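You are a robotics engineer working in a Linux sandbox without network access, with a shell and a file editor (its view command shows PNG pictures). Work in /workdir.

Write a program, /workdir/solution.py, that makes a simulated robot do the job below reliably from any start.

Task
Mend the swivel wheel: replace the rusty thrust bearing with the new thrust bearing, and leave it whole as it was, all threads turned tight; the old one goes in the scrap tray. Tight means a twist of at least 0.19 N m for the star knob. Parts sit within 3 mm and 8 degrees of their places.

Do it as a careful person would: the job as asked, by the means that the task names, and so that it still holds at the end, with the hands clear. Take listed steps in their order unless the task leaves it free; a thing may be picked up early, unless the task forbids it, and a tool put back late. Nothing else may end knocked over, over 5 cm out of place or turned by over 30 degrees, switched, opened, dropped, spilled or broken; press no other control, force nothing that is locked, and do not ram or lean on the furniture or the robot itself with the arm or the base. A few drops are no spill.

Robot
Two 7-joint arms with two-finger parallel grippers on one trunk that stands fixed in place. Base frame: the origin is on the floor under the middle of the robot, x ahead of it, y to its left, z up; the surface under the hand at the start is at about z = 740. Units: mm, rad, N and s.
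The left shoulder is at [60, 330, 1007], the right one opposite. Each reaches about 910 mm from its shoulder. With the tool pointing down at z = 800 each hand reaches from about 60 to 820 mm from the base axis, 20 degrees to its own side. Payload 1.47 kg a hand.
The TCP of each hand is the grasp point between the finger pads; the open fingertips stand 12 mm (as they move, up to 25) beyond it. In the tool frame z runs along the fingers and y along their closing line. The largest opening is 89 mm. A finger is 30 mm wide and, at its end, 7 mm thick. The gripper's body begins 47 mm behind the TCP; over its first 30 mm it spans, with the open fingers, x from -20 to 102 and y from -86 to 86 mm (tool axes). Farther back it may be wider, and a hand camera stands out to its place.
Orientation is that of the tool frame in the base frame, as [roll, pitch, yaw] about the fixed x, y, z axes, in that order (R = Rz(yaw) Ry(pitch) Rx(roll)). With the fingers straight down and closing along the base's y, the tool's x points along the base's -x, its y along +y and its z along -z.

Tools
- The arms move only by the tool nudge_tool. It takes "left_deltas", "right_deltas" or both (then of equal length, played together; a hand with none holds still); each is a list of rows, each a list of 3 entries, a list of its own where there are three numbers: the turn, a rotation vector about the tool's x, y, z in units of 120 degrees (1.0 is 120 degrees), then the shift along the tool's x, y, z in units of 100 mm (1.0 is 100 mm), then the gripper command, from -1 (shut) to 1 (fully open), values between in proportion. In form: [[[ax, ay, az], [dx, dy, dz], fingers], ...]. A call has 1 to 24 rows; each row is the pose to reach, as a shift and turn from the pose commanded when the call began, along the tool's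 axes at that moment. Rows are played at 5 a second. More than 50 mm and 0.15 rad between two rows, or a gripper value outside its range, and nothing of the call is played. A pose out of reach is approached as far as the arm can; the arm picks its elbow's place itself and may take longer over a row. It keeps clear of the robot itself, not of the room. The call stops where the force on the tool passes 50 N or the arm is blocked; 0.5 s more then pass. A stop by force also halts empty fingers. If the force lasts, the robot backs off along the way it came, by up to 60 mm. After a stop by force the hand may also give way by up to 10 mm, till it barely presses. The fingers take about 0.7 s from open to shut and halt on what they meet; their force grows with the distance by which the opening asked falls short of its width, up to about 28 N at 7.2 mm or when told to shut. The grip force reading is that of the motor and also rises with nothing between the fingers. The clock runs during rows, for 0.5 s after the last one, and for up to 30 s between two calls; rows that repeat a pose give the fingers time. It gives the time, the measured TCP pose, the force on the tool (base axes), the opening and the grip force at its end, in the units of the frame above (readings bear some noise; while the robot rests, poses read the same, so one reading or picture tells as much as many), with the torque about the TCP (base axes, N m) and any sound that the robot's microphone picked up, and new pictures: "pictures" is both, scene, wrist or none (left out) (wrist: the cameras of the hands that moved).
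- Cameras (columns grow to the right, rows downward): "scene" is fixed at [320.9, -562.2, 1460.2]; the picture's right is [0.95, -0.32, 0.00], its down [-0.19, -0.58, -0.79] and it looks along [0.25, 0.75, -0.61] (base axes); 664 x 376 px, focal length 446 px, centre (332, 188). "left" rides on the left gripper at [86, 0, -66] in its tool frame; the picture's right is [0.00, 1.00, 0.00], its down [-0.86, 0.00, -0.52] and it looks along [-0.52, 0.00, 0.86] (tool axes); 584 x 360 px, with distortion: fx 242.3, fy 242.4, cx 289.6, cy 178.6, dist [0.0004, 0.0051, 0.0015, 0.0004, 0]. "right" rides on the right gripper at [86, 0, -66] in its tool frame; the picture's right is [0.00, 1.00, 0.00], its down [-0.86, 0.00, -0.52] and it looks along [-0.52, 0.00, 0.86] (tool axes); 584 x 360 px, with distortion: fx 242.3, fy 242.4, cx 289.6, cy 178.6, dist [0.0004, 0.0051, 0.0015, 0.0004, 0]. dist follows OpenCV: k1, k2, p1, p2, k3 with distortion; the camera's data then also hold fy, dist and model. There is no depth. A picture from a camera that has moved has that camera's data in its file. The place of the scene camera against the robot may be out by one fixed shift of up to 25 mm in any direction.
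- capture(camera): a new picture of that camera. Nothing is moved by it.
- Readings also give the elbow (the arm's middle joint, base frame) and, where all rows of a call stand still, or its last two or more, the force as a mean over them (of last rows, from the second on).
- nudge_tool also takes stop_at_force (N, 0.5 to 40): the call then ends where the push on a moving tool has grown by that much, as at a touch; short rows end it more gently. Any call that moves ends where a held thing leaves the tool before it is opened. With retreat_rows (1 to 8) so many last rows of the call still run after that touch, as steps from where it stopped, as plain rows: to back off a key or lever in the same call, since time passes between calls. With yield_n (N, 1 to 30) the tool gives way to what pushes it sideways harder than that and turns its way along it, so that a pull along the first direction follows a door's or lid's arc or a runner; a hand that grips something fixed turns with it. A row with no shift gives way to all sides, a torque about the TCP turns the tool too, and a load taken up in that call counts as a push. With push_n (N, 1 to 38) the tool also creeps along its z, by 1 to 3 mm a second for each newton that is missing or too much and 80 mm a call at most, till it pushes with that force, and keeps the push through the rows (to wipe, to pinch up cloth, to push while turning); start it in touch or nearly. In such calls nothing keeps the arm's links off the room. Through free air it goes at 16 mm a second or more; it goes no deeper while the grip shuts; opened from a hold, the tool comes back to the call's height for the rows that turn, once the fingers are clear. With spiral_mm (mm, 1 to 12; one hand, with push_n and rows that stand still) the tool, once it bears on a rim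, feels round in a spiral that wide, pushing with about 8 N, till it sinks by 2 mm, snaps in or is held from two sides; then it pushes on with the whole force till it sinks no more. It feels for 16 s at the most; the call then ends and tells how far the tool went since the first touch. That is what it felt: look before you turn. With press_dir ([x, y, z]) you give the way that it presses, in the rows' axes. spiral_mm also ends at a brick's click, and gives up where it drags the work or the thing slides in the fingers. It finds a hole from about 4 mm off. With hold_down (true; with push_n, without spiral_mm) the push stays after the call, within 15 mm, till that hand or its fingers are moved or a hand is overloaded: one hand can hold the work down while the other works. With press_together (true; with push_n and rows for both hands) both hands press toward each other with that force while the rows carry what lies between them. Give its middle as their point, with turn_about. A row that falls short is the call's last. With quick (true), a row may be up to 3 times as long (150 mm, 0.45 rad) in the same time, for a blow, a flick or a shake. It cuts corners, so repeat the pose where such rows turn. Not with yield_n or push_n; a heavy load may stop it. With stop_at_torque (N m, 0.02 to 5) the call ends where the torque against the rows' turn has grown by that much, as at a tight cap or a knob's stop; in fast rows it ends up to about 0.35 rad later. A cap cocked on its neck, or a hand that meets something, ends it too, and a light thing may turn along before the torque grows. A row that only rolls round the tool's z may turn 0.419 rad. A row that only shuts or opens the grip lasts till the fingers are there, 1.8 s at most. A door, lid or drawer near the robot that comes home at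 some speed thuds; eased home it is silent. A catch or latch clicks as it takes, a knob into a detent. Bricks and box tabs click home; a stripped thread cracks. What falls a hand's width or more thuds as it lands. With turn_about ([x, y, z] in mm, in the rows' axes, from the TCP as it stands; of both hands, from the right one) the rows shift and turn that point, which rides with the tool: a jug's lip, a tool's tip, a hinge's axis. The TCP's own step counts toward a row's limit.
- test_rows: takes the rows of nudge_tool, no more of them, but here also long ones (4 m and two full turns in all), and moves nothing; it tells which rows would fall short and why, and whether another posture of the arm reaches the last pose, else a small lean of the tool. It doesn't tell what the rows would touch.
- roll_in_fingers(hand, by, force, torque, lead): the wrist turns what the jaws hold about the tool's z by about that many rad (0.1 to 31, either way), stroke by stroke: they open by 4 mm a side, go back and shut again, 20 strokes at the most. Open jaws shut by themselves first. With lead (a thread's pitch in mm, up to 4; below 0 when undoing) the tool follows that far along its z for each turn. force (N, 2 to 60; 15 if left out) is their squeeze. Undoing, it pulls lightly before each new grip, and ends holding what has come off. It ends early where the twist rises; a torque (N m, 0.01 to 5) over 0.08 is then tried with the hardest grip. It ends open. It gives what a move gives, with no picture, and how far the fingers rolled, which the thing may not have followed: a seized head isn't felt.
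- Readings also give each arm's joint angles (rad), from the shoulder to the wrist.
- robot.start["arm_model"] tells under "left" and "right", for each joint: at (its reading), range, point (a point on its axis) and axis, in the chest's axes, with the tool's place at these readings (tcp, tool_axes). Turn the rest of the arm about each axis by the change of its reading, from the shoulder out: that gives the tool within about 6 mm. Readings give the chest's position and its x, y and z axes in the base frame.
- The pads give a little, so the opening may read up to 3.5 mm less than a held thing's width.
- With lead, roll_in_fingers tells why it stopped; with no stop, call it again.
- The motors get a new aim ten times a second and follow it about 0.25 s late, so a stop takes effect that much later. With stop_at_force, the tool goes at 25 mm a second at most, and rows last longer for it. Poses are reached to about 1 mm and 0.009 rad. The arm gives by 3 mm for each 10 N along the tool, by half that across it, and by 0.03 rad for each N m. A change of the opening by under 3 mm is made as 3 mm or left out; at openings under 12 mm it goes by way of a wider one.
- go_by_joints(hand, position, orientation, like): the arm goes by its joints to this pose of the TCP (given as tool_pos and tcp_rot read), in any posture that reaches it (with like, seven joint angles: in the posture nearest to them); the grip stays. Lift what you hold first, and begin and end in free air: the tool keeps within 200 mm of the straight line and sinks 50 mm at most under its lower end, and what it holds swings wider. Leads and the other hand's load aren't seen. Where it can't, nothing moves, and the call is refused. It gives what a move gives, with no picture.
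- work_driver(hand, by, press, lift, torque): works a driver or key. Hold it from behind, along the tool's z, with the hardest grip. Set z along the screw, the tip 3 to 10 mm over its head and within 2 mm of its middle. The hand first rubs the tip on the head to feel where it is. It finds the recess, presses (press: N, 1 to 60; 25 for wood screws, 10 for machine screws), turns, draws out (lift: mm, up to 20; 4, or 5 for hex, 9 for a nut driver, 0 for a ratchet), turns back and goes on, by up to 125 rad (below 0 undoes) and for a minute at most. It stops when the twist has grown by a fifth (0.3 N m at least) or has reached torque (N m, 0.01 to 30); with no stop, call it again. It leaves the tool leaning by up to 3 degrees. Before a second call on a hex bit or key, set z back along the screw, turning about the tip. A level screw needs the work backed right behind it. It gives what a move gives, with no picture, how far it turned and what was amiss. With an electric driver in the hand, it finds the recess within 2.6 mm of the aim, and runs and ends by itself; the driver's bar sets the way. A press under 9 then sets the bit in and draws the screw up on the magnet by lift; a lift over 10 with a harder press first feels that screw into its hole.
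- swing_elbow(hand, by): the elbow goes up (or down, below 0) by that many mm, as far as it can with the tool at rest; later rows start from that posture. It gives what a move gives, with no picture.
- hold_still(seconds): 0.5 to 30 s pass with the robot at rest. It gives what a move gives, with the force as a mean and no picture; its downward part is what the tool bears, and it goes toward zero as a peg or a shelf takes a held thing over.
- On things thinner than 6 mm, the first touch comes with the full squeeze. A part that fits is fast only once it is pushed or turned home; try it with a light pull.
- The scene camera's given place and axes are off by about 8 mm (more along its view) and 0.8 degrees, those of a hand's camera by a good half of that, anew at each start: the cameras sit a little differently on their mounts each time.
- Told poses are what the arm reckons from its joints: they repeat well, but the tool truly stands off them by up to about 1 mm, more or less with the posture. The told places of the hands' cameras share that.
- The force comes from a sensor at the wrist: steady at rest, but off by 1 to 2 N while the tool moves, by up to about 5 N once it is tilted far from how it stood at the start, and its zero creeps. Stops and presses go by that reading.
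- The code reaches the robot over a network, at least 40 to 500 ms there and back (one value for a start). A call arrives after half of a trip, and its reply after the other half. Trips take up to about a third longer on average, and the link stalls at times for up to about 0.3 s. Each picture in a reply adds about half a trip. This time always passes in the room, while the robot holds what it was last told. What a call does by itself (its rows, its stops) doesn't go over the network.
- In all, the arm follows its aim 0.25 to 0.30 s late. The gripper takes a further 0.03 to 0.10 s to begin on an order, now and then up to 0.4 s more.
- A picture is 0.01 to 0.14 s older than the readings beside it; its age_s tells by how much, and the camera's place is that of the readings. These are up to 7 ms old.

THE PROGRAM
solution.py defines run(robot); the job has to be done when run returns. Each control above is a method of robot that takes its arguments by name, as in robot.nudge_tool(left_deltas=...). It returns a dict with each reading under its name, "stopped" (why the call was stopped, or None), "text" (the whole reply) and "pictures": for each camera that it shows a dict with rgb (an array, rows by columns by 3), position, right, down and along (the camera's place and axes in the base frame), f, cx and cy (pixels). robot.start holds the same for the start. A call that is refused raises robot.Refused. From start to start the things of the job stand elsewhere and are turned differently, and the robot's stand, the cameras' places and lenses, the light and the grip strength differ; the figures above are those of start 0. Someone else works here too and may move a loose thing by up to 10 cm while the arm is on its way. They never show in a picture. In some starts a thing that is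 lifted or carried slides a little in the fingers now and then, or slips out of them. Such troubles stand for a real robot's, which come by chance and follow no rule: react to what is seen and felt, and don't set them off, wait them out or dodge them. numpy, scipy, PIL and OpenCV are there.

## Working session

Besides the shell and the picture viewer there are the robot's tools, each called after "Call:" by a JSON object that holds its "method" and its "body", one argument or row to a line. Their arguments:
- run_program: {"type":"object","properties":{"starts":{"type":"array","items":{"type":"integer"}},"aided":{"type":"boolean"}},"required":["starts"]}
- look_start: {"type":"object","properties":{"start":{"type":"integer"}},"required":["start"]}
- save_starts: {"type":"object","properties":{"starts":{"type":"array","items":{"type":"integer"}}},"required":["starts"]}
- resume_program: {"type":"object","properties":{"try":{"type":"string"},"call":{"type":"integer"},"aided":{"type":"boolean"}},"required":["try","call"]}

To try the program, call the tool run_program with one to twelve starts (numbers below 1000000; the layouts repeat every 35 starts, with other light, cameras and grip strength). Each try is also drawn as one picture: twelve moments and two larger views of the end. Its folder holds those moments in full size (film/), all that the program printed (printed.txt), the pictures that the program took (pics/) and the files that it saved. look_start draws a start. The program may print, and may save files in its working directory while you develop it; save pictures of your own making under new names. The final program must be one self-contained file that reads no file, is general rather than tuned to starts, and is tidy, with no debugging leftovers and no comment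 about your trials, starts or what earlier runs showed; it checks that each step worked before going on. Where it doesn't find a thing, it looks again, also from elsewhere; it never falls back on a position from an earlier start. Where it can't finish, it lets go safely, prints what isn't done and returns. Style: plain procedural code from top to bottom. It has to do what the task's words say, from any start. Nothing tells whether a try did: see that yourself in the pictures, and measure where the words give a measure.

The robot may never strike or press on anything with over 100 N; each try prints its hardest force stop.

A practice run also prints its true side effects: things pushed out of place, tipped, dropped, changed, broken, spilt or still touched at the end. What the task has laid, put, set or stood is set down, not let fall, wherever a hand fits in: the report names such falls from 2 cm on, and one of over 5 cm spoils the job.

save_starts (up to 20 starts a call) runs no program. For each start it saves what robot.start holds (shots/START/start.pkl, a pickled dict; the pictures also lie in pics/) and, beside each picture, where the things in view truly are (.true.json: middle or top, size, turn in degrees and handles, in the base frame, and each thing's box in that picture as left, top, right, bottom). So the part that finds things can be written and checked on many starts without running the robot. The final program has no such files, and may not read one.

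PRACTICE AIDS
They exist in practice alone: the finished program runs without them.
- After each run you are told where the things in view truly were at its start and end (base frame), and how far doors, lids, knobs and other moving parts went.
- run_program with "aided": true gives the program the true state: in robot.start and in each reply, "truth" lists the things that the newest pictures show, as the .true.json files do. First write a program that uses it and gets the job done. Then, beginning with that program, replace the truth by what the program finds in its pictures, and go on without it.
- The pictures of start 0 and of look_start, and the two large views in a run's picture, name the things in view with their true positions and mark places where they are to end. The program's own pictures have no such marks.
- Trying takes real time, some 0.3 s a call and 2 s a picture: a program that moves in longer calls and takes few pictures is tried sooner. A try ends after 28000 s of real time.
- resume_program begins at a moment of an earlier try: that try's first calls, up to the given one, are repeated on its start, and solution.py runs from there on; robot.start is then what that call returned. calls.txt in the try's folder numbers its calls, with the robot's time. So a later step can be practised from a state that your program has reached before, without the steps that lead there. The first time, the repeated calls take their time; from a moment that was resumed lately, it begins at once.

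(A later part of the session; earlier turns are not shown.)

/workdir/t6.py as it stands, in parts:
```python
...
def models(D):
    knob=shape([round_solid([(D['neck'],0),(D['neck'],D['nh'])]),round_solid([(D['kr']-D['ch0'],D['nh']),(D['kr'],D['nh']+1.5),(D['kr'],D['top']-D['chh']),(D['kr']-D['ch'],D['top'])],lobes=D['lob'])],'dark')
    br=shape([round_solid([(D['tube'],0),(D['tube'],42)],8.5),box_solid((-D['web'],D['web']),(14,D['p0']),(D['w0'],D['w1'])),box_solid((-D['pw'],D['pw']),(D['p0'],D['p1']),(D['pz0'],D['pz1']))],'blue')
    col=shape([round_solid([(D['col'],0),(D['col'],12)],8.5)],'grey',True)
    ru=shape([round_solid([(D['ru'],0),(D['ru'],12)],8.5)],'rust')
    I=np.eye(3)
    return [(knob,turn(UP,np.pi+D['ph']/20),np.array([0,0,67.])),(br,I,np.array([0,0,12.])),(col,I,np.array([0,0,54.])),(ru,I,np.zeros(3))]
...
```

View /workdir/v/a.png

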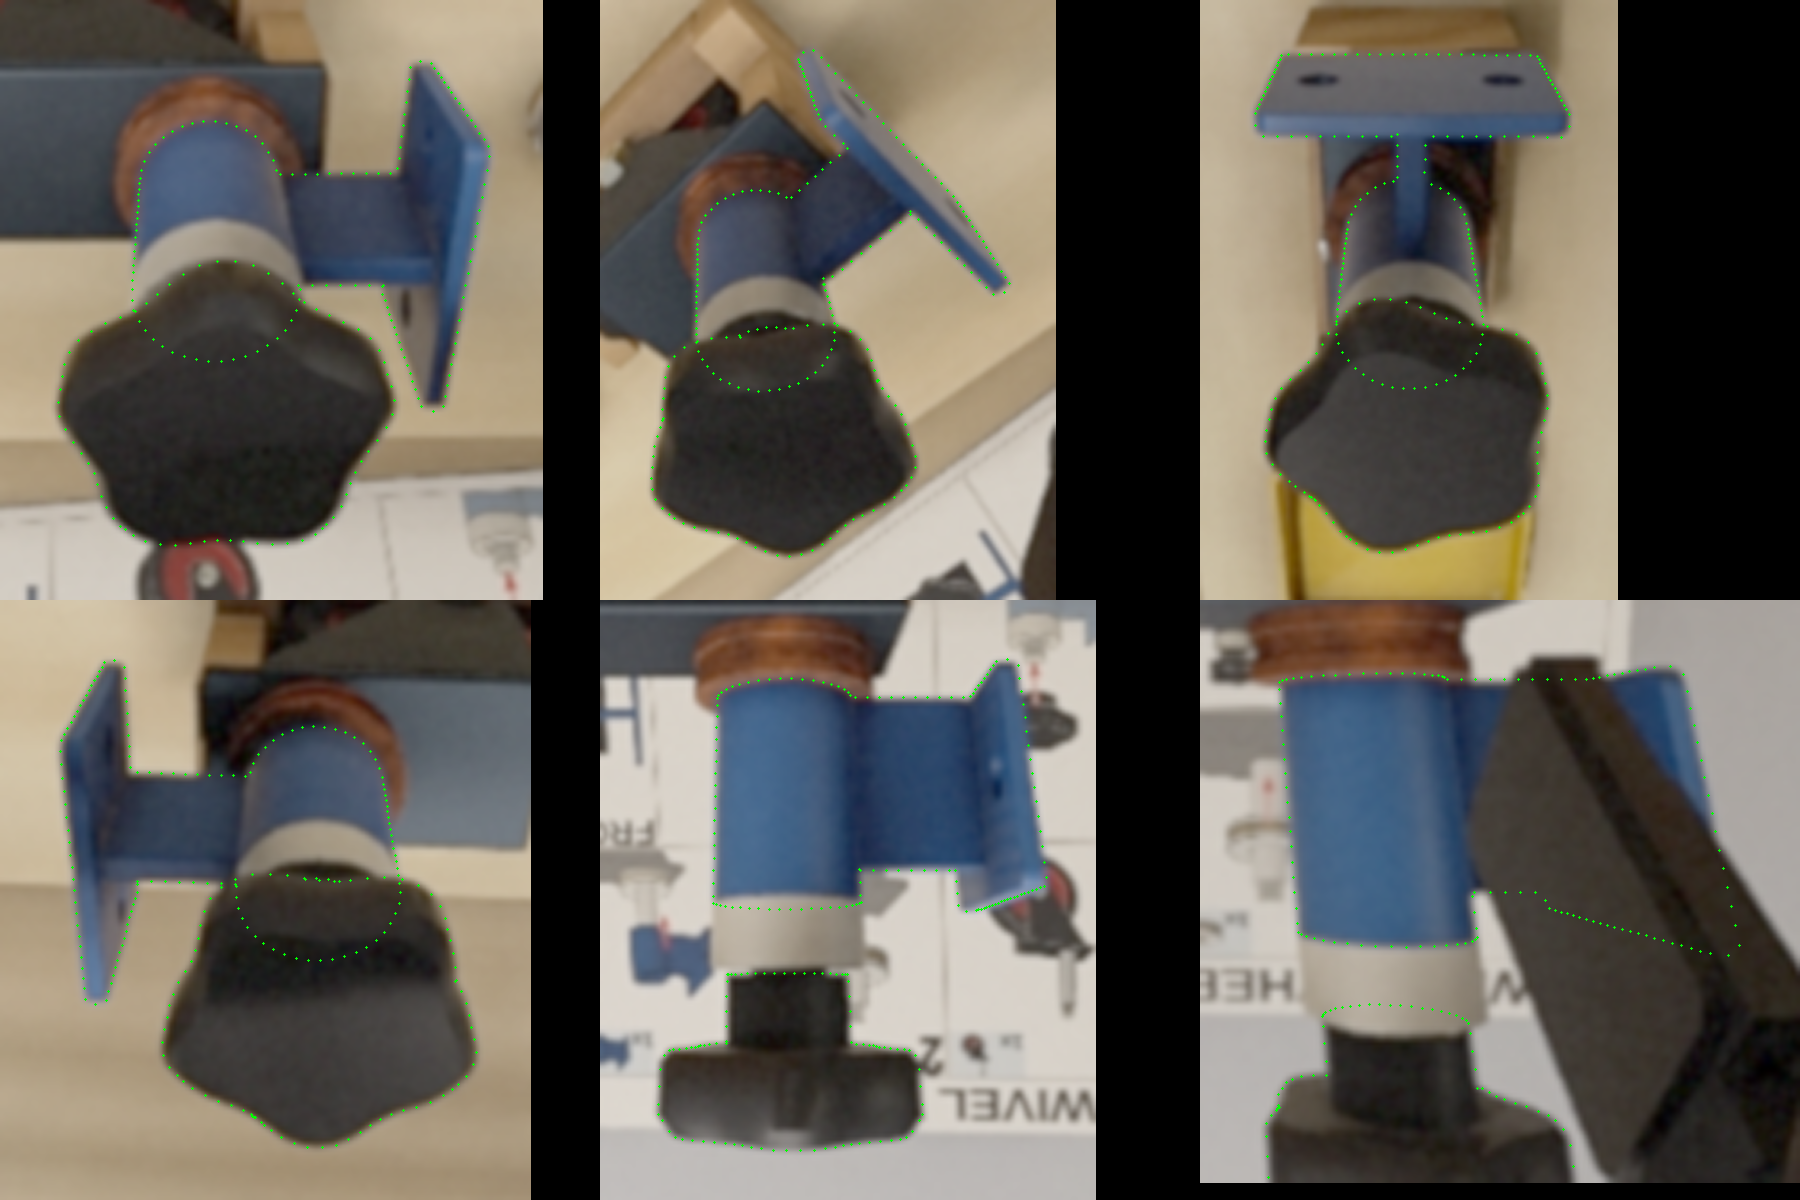

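```bash
cd /workdir
cat > main.py <<'E'
"""Mend the swivel wheel: swap its rusty thrust bearing for the new one.

The hand cameras are first set right against the robot's own fingers. Parts are then found by laying
their outlines on the pictures' edges, and are moved one at a time; each move is checked by eye.
Lengths are in mm. A pose is a pair (rotation, origin). A stance of a hand is (position, yaw, lean).
"""
import cv2
import numpy as np
from scipy.spatial.transform import Rotation

UP = np.array([0.0, 0.0, 1.0])
UNTURNED = np.eye(3)
SIDES = {"left": 1, "right": -1}

# Heights above the fork's plate.
TABLE, BOARD, STEM_TOP = -125.0, -113.0, 79.0
SEATS = {"rusty bearing": 0.0, "new bearing": 0.0, "bracket": 12.0, "collar": 54.0, "knob": 67.0}

ROUGH_TABLE_HEIGHT = 740.0
THREAD_PITCH = 1.75
TIGHT = 0.3
LEANS = (0.0, 0.15, -0.15, 0.3, -0.3, 0.45, -0.45, 0.6, -0.6, -0.78, -0.95)
YAWS = np.radians(np.arange(0, 360, 15))

# The plan of the table, as a grid.
CELL = 2.0
GRID = np.stack(np.meshgrid(np.arange(100, 1000, CELL), np.arange(-700, 700, CELL), indexing="ij"), -1)

job = {}


class Mishap(Exception):
    """A step went wrong, and may be tried again."""


# ---------------------------------------------------------------- shapes


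def unit(vectors):
    return vectors / np.maximum(np.linalg.norm(vectors, axis=-1, keepdims=True), 1e-9)


def turn(axis, angle=1.0):
    return Rotation.from_rotvec(np.asarray(axis, float) * angle).as_matrix()


def turn_onto(source, target):
    """The least rotation that brings one direction onto another."""
    axis = np.cross(source, target)
    if np.linalg.norm(axis) < 1e-6:
        axis = np.cross(source, [0.0, 1.0, 1e-3])
    return turn(unit(axis), np.arccos(np.clip(unit(source) @ unit(target), -1, 1)))


def wrap(angle):
    return (angle + np.pi) % (2 * np.pi) - np.pi


def heading(vector):
    return np.arctan2(vector[1], vector[0])


def lattice(xs, ys, zs):
    return np.stack(np.meshgrid(xs, ys, zs, indexing="ij"), -1).reshape(-1, 3).astype(float)


def placed(points, pose):
    return points @ pose[0].T + pose[1]


def solid_edges(levels, hollow, smooth):
    """Sample the edges of a pile of outlines: point, direction, both faces' normals, and sharpness."""
    ahead = np.roll(levels, -1, axis=1)
    normals = unit(np.cross(ahead - levels + np.roll(ahead - levels, -1, axis=0),
                            np.roll(levels + ahead, -1, axis=0) - levels - ahead))
    above, below = normals.copy(), np.roll(normals, 1, axis=0)
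    if not hollow:
        above[-1], below[0] = UP, -UP
    lines = [(levels[i, j], ahead[i, j], above[i, j], below[i, j], True)
             for i in range(len(levels)) for j in range(levels.shape[1])]
    lines += [(levels[i, j], levels[i + 1, j], normals[i, j], normals[i, j - 1], not smooth)
              for i in range(len(levels) - 1) for j in range(levels.shape[1])]
    samples = []
    for a, b, left, right, sharp in lines:
        count = max(1, round(np.linalg.norm(b - a) / 2.5))
        for share in (np.arange(count) + 0.5) / count:
            samples.append([*(a + share * (b - a)), *unit(b - a), *left, *right, sharp and left @ right < 0.5])
    return np.array(samples)


def round_solid(profile, hole=0.0, lobes=0.0):
    """A solid of revolution from (radius, height) pairs; lobes gives it five bulges."""
    angles = np.linspace(0, 2 * np.pi, 60 if lobes else 40, endpoint=False)
    rings = list(profile) + ([(hole, profile[-1][1]), (hole, profile[0][1])] if hole else [])
    reach = np.array(rings)[:, :1] + lobes * np.cos(5 * angles)
    levels = np.stack([reach * np.cos(angles), reach * np.sin(angles), np.array(rings)[:, 1:] + 0 * reach], -1)
    return {"corners": levels[:len(profile)].reshape(-1, 3), "edges": solid_edges(levels, bool(hole), True),
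            "profile": np.array(profile), "hole": hole, "lobes": lobes}


def box_solid(xs, ys, zs):
    (x0, x1), (y0, y1) = sorted(xs), sorted(ys)
    levels = np.array([[(x0, y0, z), (x1, y0, z), (x1, y1, z), (x0, y1, z)] for z in sorted(zs)], float)
    return {"corners": levels.reshape(-1, 3), "edges": solid_edges(levels, False, False)}


def inside(solids, points, margin):
    """Which points lie deeper than margin in any of the solids."""
    hit = np.zeros(points.shape[:-1], bool)
    x, y, z = points[..., 0], points[..., 1], points[..., 2]
    for solid in solids:
        low, high = solid["corners"].min(0) + margin, solid["corners"].max(0) - margin
        within = (z > low[2]) & (z < high[2])
        if "profile" in solid:
            radius = np.hypot(x, y)
            reach = np.interp(z, solid["profile"][:, 1], solid["profile"][:, 0]) - margin
            if solid["lobes"]:
                reach = reach + solid["lobes"] * np.cos(5 * np.arctan2(y, x))
            hit |= within & (radius < reach) & (radius > (solid["hole"] + margin if solid["hole"] else -1))
        else:
            hit |= within & (x > low[0]) & (x < high[0]) & (y > low[1]) & (y < high[1])
    return hit


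def shape(solids, colour, creases=False, **traits):
    """Join solids to one shape; creases says that its inner edges show in a picture."""
    edges = [solid["edges"][~inside([other for other in solids if other is not solid], solid["edges"][:, :3], -0.1)]
             for solid in solids]
    return {"solids": solids, "hulls": [solid["corners"] for solid in solids], "edges": np.vstack(edges),
            "corners": np.vstack([solid["corners"] for solid in solids]), "colour": colour, "creases": creases, **traits}


def ring(radius, colour):
    return shape([round_solid([(radius, 0), (radius, 12)], hole=8.6)], colour, creases=True,
                 middle=np.array([0, 0, 6.0]), rests=[(0, 0, -1), (1, 0, 0)], symmetry=0)


# rests lists the ways a thing can lie (its downward direction, upright first); symmetry 0 is round.
THINGS = {
    "rusty bearing": ring(19.8, "rust"),
    "new bearing": ring(19.8, "grey"),
    "collar": ring(15.0, "grey"),
    "bracket": shape([round_solid([(14.8, 0), (14.8, 42)], hole=8.6), box_solid((-2.5, 2.5), (14, 40.1), (0.1, 35.5)),
                      box_solid((-27.5, 27.5), (40.1, 43.8), (0.3, 41.5))], "blue", middle=np.array([0, 14.5, 25.0]),
                     rests=[(0, 0, -1), (0, 0, 1), (0, 1, 0), (0.956, -0.294, 0), (-0.956, -0.294, 0)], symmetry=1),
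    "knob": shape([round_solid([(11.75, 0), (11.75, 12.75)]),
                   round_solid([(21.0, 12.75), (22.3, 14.25), (22.3, 22.4), (19.6, 25.7)], lobes=1.95)], "dark",
                  middle=np.array([0, 0, 19.0]), rests=[(0, 0, -1), (0, 0, 1), (-1, 0, 0), (-0.83, 0, -0.55)], symmetry=5),
    "tray": shape([box_solid((-59, 59), (-59, 59), (0, 28))], "yellow",
                  middle=np.array([0, 0, 14.0]), rests=[(0, 0, -1)], symmetry=4),
}
TRAY_HULLS = [lattice((-60, 60), (-60, 60), (0, 4))] + [
    lattice(xs, ys, (0, 28)) for wall in ((-60, -57), (57, 60)) for xs, ys in ((wall, (-60, 60)), ((-60, 60), wall))]
# Round the stem: the board, then the cradle with the fork, the stem itself, and the card behind them.
BOARD_HULL = lattice((-110, 190), (-320, 320), (TABLE, BOARD))
FIXTURE_HULLS = [lattice((-35, 35), (-102, 27), (BOARD, 0)), lattice((-2, 2), (-2, 2), (0, STEM_TOP)),
                 lattice((180, 400), (-220, 220), (TABLE, 150))]


def tip_reach(opening):
    """How far the fingertips stand beyond the TCP."""
    return float(np.interp(opening, [0, 27, 36, 45, 53, 67, 89], [24.5, 24.8, 24.3, 23.6, 22.4, 19.4, 12.2]))


def finger_shape(opening):
    """Both fingers as the hand's camera sees them, in the tool frame."""
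    tip, gap = tip_reach(opening) - 2.55, opening / 2 - 0.15 - 0.005 * opening
    fingers = shape([box_solid((-width, width), (side * (gap + inner), side * (gap + outer)), (tip - back, tip - front))
                     for side in (-1, 1) for width, inner, outer, front, back in
                     ((13.7, 0, 1.87, 0.3, 35.7), (15.1, 1.87, 7.2, 0, 50), (7.9, 6.2, 13.7, 9.7, 50))], "dark")
    edges = fingers["edges"]
    fingers["edges"] = edges[edges[:, 2] > tip - np.where(edges[:, 0] < 0, 38, 32)]
    return fingers


def gripper_hulls(opening):
    """The room that the hand needs, as boxes in the tool frame."""
    tip, gap = tip_reach(opening), opening / 2
    boxes = [((-20, 20), (-62, 62), (-80, -45)), ((-32, 32), (-62, 62), (-115, -80)), ((-62, -20), (-32, 32), (-118, -72)),
             ((-46, 46), (-62, 62), (-300, -115)), ((20, 104), (-26, 26), (-92, -47))]
    for side in (-1, 1):
        boxes += [((-width, width), (side * gap, side * (gap + thick)), heights) for width, thick, heights in
                  ((15, 7.5, (tip - 40, tip)), (9, 14, (tip - 40, tip - 11)), (20, 28, (tip - 50, tip - 35)), (20, 42, (-80, tip - 48)))]
    return [lattice(*box) for box in boxes]


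def cloud(hulls):
    """Points all over the faces of boxes."""
    faces = []
    for hull in hulls:
        low, high = hull.min(0), hull.max(0)
        points = lattice(*(np.linspace(a, b, 2 + int((b - a) / 9)) for a, b in zip(low, high)))
        faces.append(points[(np.isclose(points, low) | np.isclose(points, high)).any(1)])
    return np.vstack(faces)


# ---------------------------------------------------------------- pictures


def step_up(values, low, high):
    return np.clip((values - low) / (high - low), 0, 1).astype(np.float32)


def blur(image, sigma):
    return cv2.GaussianBlur(image.astype(np.float32), (0, 0), sigma)


def told_camera(picture):
    axes = np.array([picture["right"], picture["down"], picture["along"]], float).T
    return Rotation.from_matrix(axes).as_matrix(), np.array(picture["position"], float)


def make_view(picture, camera):
    """A picture with its camera's pose and its colour classes, judged against the wood round about."""
    rgb = blur(picture["rgb"], 0.7)
    logs = np.log(blur(rgb, 0.7) + 6)
    light, cool, red = logs.mean(2), logs[..., 2] - logs[..., 0], logs[..., 0] - logs[..., 1]
    wood = (cool < -0.25) & (cool > -1.2) & (light > np.percentile(light, 30))
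    if wood.mean() < 0.05:
        wood = light > np.median(light)
    light, cool, red = (values - np.median(values[wood]) for values in (light, cool, red))
    wood = (np.abs(cool) < 0.2) & (np.abs(red) < 0.12) & (light > -1.2)
    cooler = cool - blur(cool * wood, 20) / (blur(wood, 20) + 0.05)
    blue = step_up(cool, 0.85, 1.2)
    colours = {"wood": wood.astype(np.float32), "blue": blue,
               "dark": step_up(-light, 0.5, 1.2) * (1 - blue),
               "grey": step_up(cooler, 0.08, 0.25) * (1 - blue) * step_up(light, -1.4, -1.0),
               "rust": step_up(red, 0.25, 0.45),
               "yellow": step_up(-cool - red, 0.55, 0.9) * step_up(-red, -0.4, -0.25)}
    return {"rgb": rgb, "colours": colours, "camera": camera, "free": np.ones(wood.shape, np.float32),
            "focal": np.array([picture["f"], picture.get("fy", picture["f"])]),
            "centre": np.array([picture["cx"], picture["cy"]]) - 0.5,
            "dist": np.array(picture.get("dist", np.zeros(5)), float)}


def project(view, points):
    local = (points - view["camera"][1]) @ view["camera"][0]
    depth = np.maximum(local[..., 2], 1.0)
    x, y = np.clip(local[..., 0] / depth, -3, 3), np.clip(local[..., 1] / depth, -3, 3)
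    k1, k2, p1, p2, k3 = view["dist"]
    r2 = x * x + y * y
    radial = 1 + r2 * (k1 + r2 * (k2 + r2 * k3))
    bent = np.stack([x * radial + 2 * p1 * x * y + p2 * (r2 + 2 * x * x),
                     y * radial + p1 * (r2 + 2 * y * y) + 2 * p2 * x * y], -1)
    return bent * view["focal"] + view["centre"]


def sample(image, pixels):
    if not pixels.size:
        return np.zeros(pixels.shape[:-1] + image.shape[2:])
    grid = np.ascontiguousarray(pixels.reshape(len(pixels), -1, 2), np.float32)
    return cv2.remap(image, grid, None, cv2.INTER_LINEAR).reshape(pixels.shape[:-1] + image.shape[2:])


def masked(view, hulls, pose):
    """The view without what these convex bodies cover."""
    cover = np.zeros(view["free"].shape, np.uint8)
    for hull in hulls:
        cv2.fillConvexPoly(cover, cv2.convexHull(np.round(project(view, placed(hull, pose))).astype(np.int32)), 1)
    return {**view, "free": view["free"] * (1 - cv2.dilate(cover, np.ones((5, 5), np.uint8)))}


def visible_edges(view, model, pose):
    """The model's edge points that the camera sees, with their pixels and outward normals."""
    edges = model["edges"]
    sight = unit((view["camera"][1] - pose[1]) @ pose[0] - edges[:, :3])
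    left, right = (edges[:, 6:9] * sight).sum(1) > 0, (edges[:, 9:12] * sight).sum(1) > 0
    keep = (left != right) | (left & right & (edges[:, 12] > 0) & model["creases"])
    edges, sight = edges[keep], sight[keep]
    steps = np.arange(1.0, 70.0, 2.0)
    if not model["creases"]:
        steps = np.r_[steps, -steps]
    edges = edges[~inside(model["solids"], edges[:, None, :3] + steps[:, None] * sight[:, None], 0.3).any(1)]
    points = placed(edges[:, :3], pose)
    pixels = project(view, points)
    normals = unit(project(view, points + edges[:, 3:6] @ pose[0].T) - pixels)[:, ::-1] * [1, -1]
    outward = project(view, points + (edges[:, 6:9] + edges[:, 9:12]) @ pose[0].T) - pixels
    return points, pixels, normals * np.where((normals * outward).sum(1) < 0, -1, 1)[:, None]


def find_edges(view, model, pixels, normals, span):
    """Look along each normal for the picture's edge: its offset in pixels, and how clear it is."""
    offsets = np.arange(-span - 1.0, span + 1.01, 0.5)
    line = pixels[:, None] + offsets[:, None] * normals[:, None]
    side = normals[:, None, ::-1] * [1, -1]
    tone = (sample(view["rgb"], line) + sample(view["rgb"], line + side) + sample(view["rgb"], line - side)) / 3
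    slope = np.linalg.norm(tone[:, 2:] - tone[:, :-2], axis=2) / (tone.mean(axis=(1, 2))[:, None] + 25)
    line, offsets = line[:, 1:-1], offsets[1:-1]
    worth = slope * np.exp(-0.5 * (offsets / span) ** 2) * sample(view["free"], line)
    if not model["creases"]:
        colour, across = view["colours"][model["colour"]], 2.5 * normals[:, None]
        worth *= step_up(sample(colour, line - across) - sample(colour, line + across), 0, 0.5)
    worth = worth[:, 1:-1] * (slope[:, 1:-1] >= slope[:, :-2]) * (slope[:, 1:-1] >= slope[:, 2:])
    rows, best = np.arange(len(pixels)), worth.argmax(1) + 1
    before, peak, after = slope[rows, best - 1], slope[rows, best], slope[rows, best + 1]
    shift = np.clip(0.5 * (before - after) / np.minimum(before - 2 * peak + after, -1e-6), -0.5, 0.5)
    return offsets[best] + 0.5 * shift, step_up(worth.max(1), 0.02, 0.12)


def fit(sights, pose, freedom, pivot=None):
    """Move a pose till the models' edges lie on the pictures' edges; sights pairs views with models.

    freedom holds the shifts along, and turns about, the three axes that are to be expected.
    Returns the pose and the share of the edges that were found.
    """
    (rotation, origin), moved, share = pose, np.zeros(6), 0.0
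    for span in (5, 4, 3, 2, 2):
        about = origin + rotation @ sights[0][1]["middle"] if pivot is None else pivot
        slopes, gaps, weights, count = [], [], [], 0
        for view, model in sights:
            points, pixels, normals = visible_edges(view, model, (rotation, origin))
            free = sample(view["free"], pixels) > 0.99
            count += max(free.sum(), 0.5 * len(free))
            points, pixels, normals = points[free], pixels[free], normals[free]
            gap, weight = find_edges(view, model, pixels, normals, span)
            pull = np.stack([((project(view, points + 0.1 * axis) - pixels) * normals).sum(1) / 0.1 for axis in UNTURNED], 1)
            slopes.append(np.c_[pull, np.cross(points - about, pull)] * freedom)
            gaps.append(gap)
            weights.append(weight)
        slopes, gaps, weights = np.vstack(slopes), np.concatenate(gaps), np.concatenate(weights)
        change = np.zeros(6)
        for scale in np.geomspace(span, max(0.6, span / 4), 5):
            robust = 0.4 * weights / (1 + ((gaps - slopes @ change) / scale) ** 2) ** 2
            change = np.linalg.solve((slopes.T * robust) @ slopes + np.eye(6), slopes.T @ (robust * gaps) - moved)
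        moved += change
        spin = turn((change * freedom)[3:])
        rotation, origin = spin @ rotation, about + spin @ (origin - about) + (change * freedom)[:3]
        share = float(np.sum(weights * np.exp(-0.5 * ((gaps - slopes @ change) / 0.8) ** 2)) / max(count, 1))
    return (rotation, origin), share


def likeness(view, model, pose, shifts):
    """How well the picture shows the model's outline and colour, for each shift of the pose."""
    points, _, normals = visible_edges(view, model, pose)
    stride = 1 + len(points) // 90
    pixels, across = project(view, points[::stride] + shifts[:, None]), 2.2 * normals[::stride]
    inner, outer = sample(view["rgb"], pixels - across), sample(view["rgb"], pixels + across)
    edge = step_up(np.linalg.norm(inner - outer, axis=2) / ((inner + outer).mean(2) / 2 + 25), 0.05, 0.4)
    colour = view["colours"][model["colour"]]
    parting = sample(colour, pixels - across) - sample(colour, pixels + across)
    return ((edge + parting) * sample(view["free"], pixels)).mean(1)


def seek(view, model, poses, shifts, freedom):
    """Try each pose at each shift, refine the likeliest, and return the best fit."""
    tried = []
    for rotation, origin in poses:
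        scores = likeness(view, model, (rotation, origin), shifts)
        tried.append((scores.max(), (rotation, origin + shifts[scores.argmax()])))
    tried.sort(key=lambda entry: -entry[0])
    return max((fit([(view, model)], pose, freedom) for _, pose in tried[:6]), key=lambda entry: entry[1])


def spins(model, upright=True):
    """The turns about the vertical that give a thing another look."""
    period = 360 / model["symmetry"] if model["symmetry"] and upright else 1 if upright else 360
    return [turn(UP, np.radians(angle)) for angle in np.arange(0, period, 9)]


def resting(model, rotation, spot, level):
    """The pose of a thing that lies on this level with its middle over the spot."""
    origin = np.append(spot[:2], 0.0) - rotation @ model["middle"]
    origin[2] = level - (model["corners"] @ rotation[2]).min()
    return rotation, origin


def sightings(view, name, level):
    """Spots where a patch of the thing's colour and size lies on this level, the clearest first."""
    model = THINGS[name]
    radius = np.ptp(model["corners"][:, 0]) / 2 / CELL
    view = masked(view, FIXTURE_HULLS, job["stack"])
    for other, pose in job["places"].items():
        if other != name and on_stem(other):
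            view = masked(view, THINGS[other]["hulls"], pose)
    points = np.dstack([GRID, np.full(GRID.shape[:2], level + model["middle"][2])])
    patch = sample(view["colours"][model["colour"]] * view["free"], project(view, points))
    score = blur(patch, 0.6 * radius) - blur(patch, 1.6 * radius)
    peaks = (score > 0.06) & (score == cv2.dilate(score, np.ones((21, 21), np.uint8)))
    return points[peaks][np.argsort(-score[peaks])]
E
```

```text
(no output)
```

```bash
cd /workdir && wc -l main.py && tail -18 main.py && time python3 -c "import main"
```

```text
379 main.py
    origin = np.append(spot[:2], 0.0) - rotation @ model["middle"]
    origin[2] = level - (model["corners"] @ rotation[2]).min()
    return rotation, origin


def sightings(view, name, level):
    """Spots where a patch of the thing's colour and size lies on this level, the clearest first."""
    model = THINGS[name]
    radius = np.ptp(model["corners"][:, 0]) / 2 / CELL
    view = masked(view, FIXTURE_HULLS, job["stack"])
    for other, pose in job["places"].items():
        if other != name and on_stem(other):
            view = masked(view, THINGS[other]["hulls"], pose)
    points = np.dstack([GRID, np.full(GRID.shape[:2], level + model["middle"][2])])
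    patch = sample(view["colours"][model["colour"]] * view["free"], project(view, points))
    score = blur(patch, 0.6 * radius) - blur(patch, 1.6 * radius)
    peaks = (score > 0.06) & (score == cv2.dilate(score, np.ones((21, 21), np.uint8)))
    return points[peaks][np.argsort(-score[peaks])]
real	0m0.798s
user	0m0.709s
sys	0m0.116s
```

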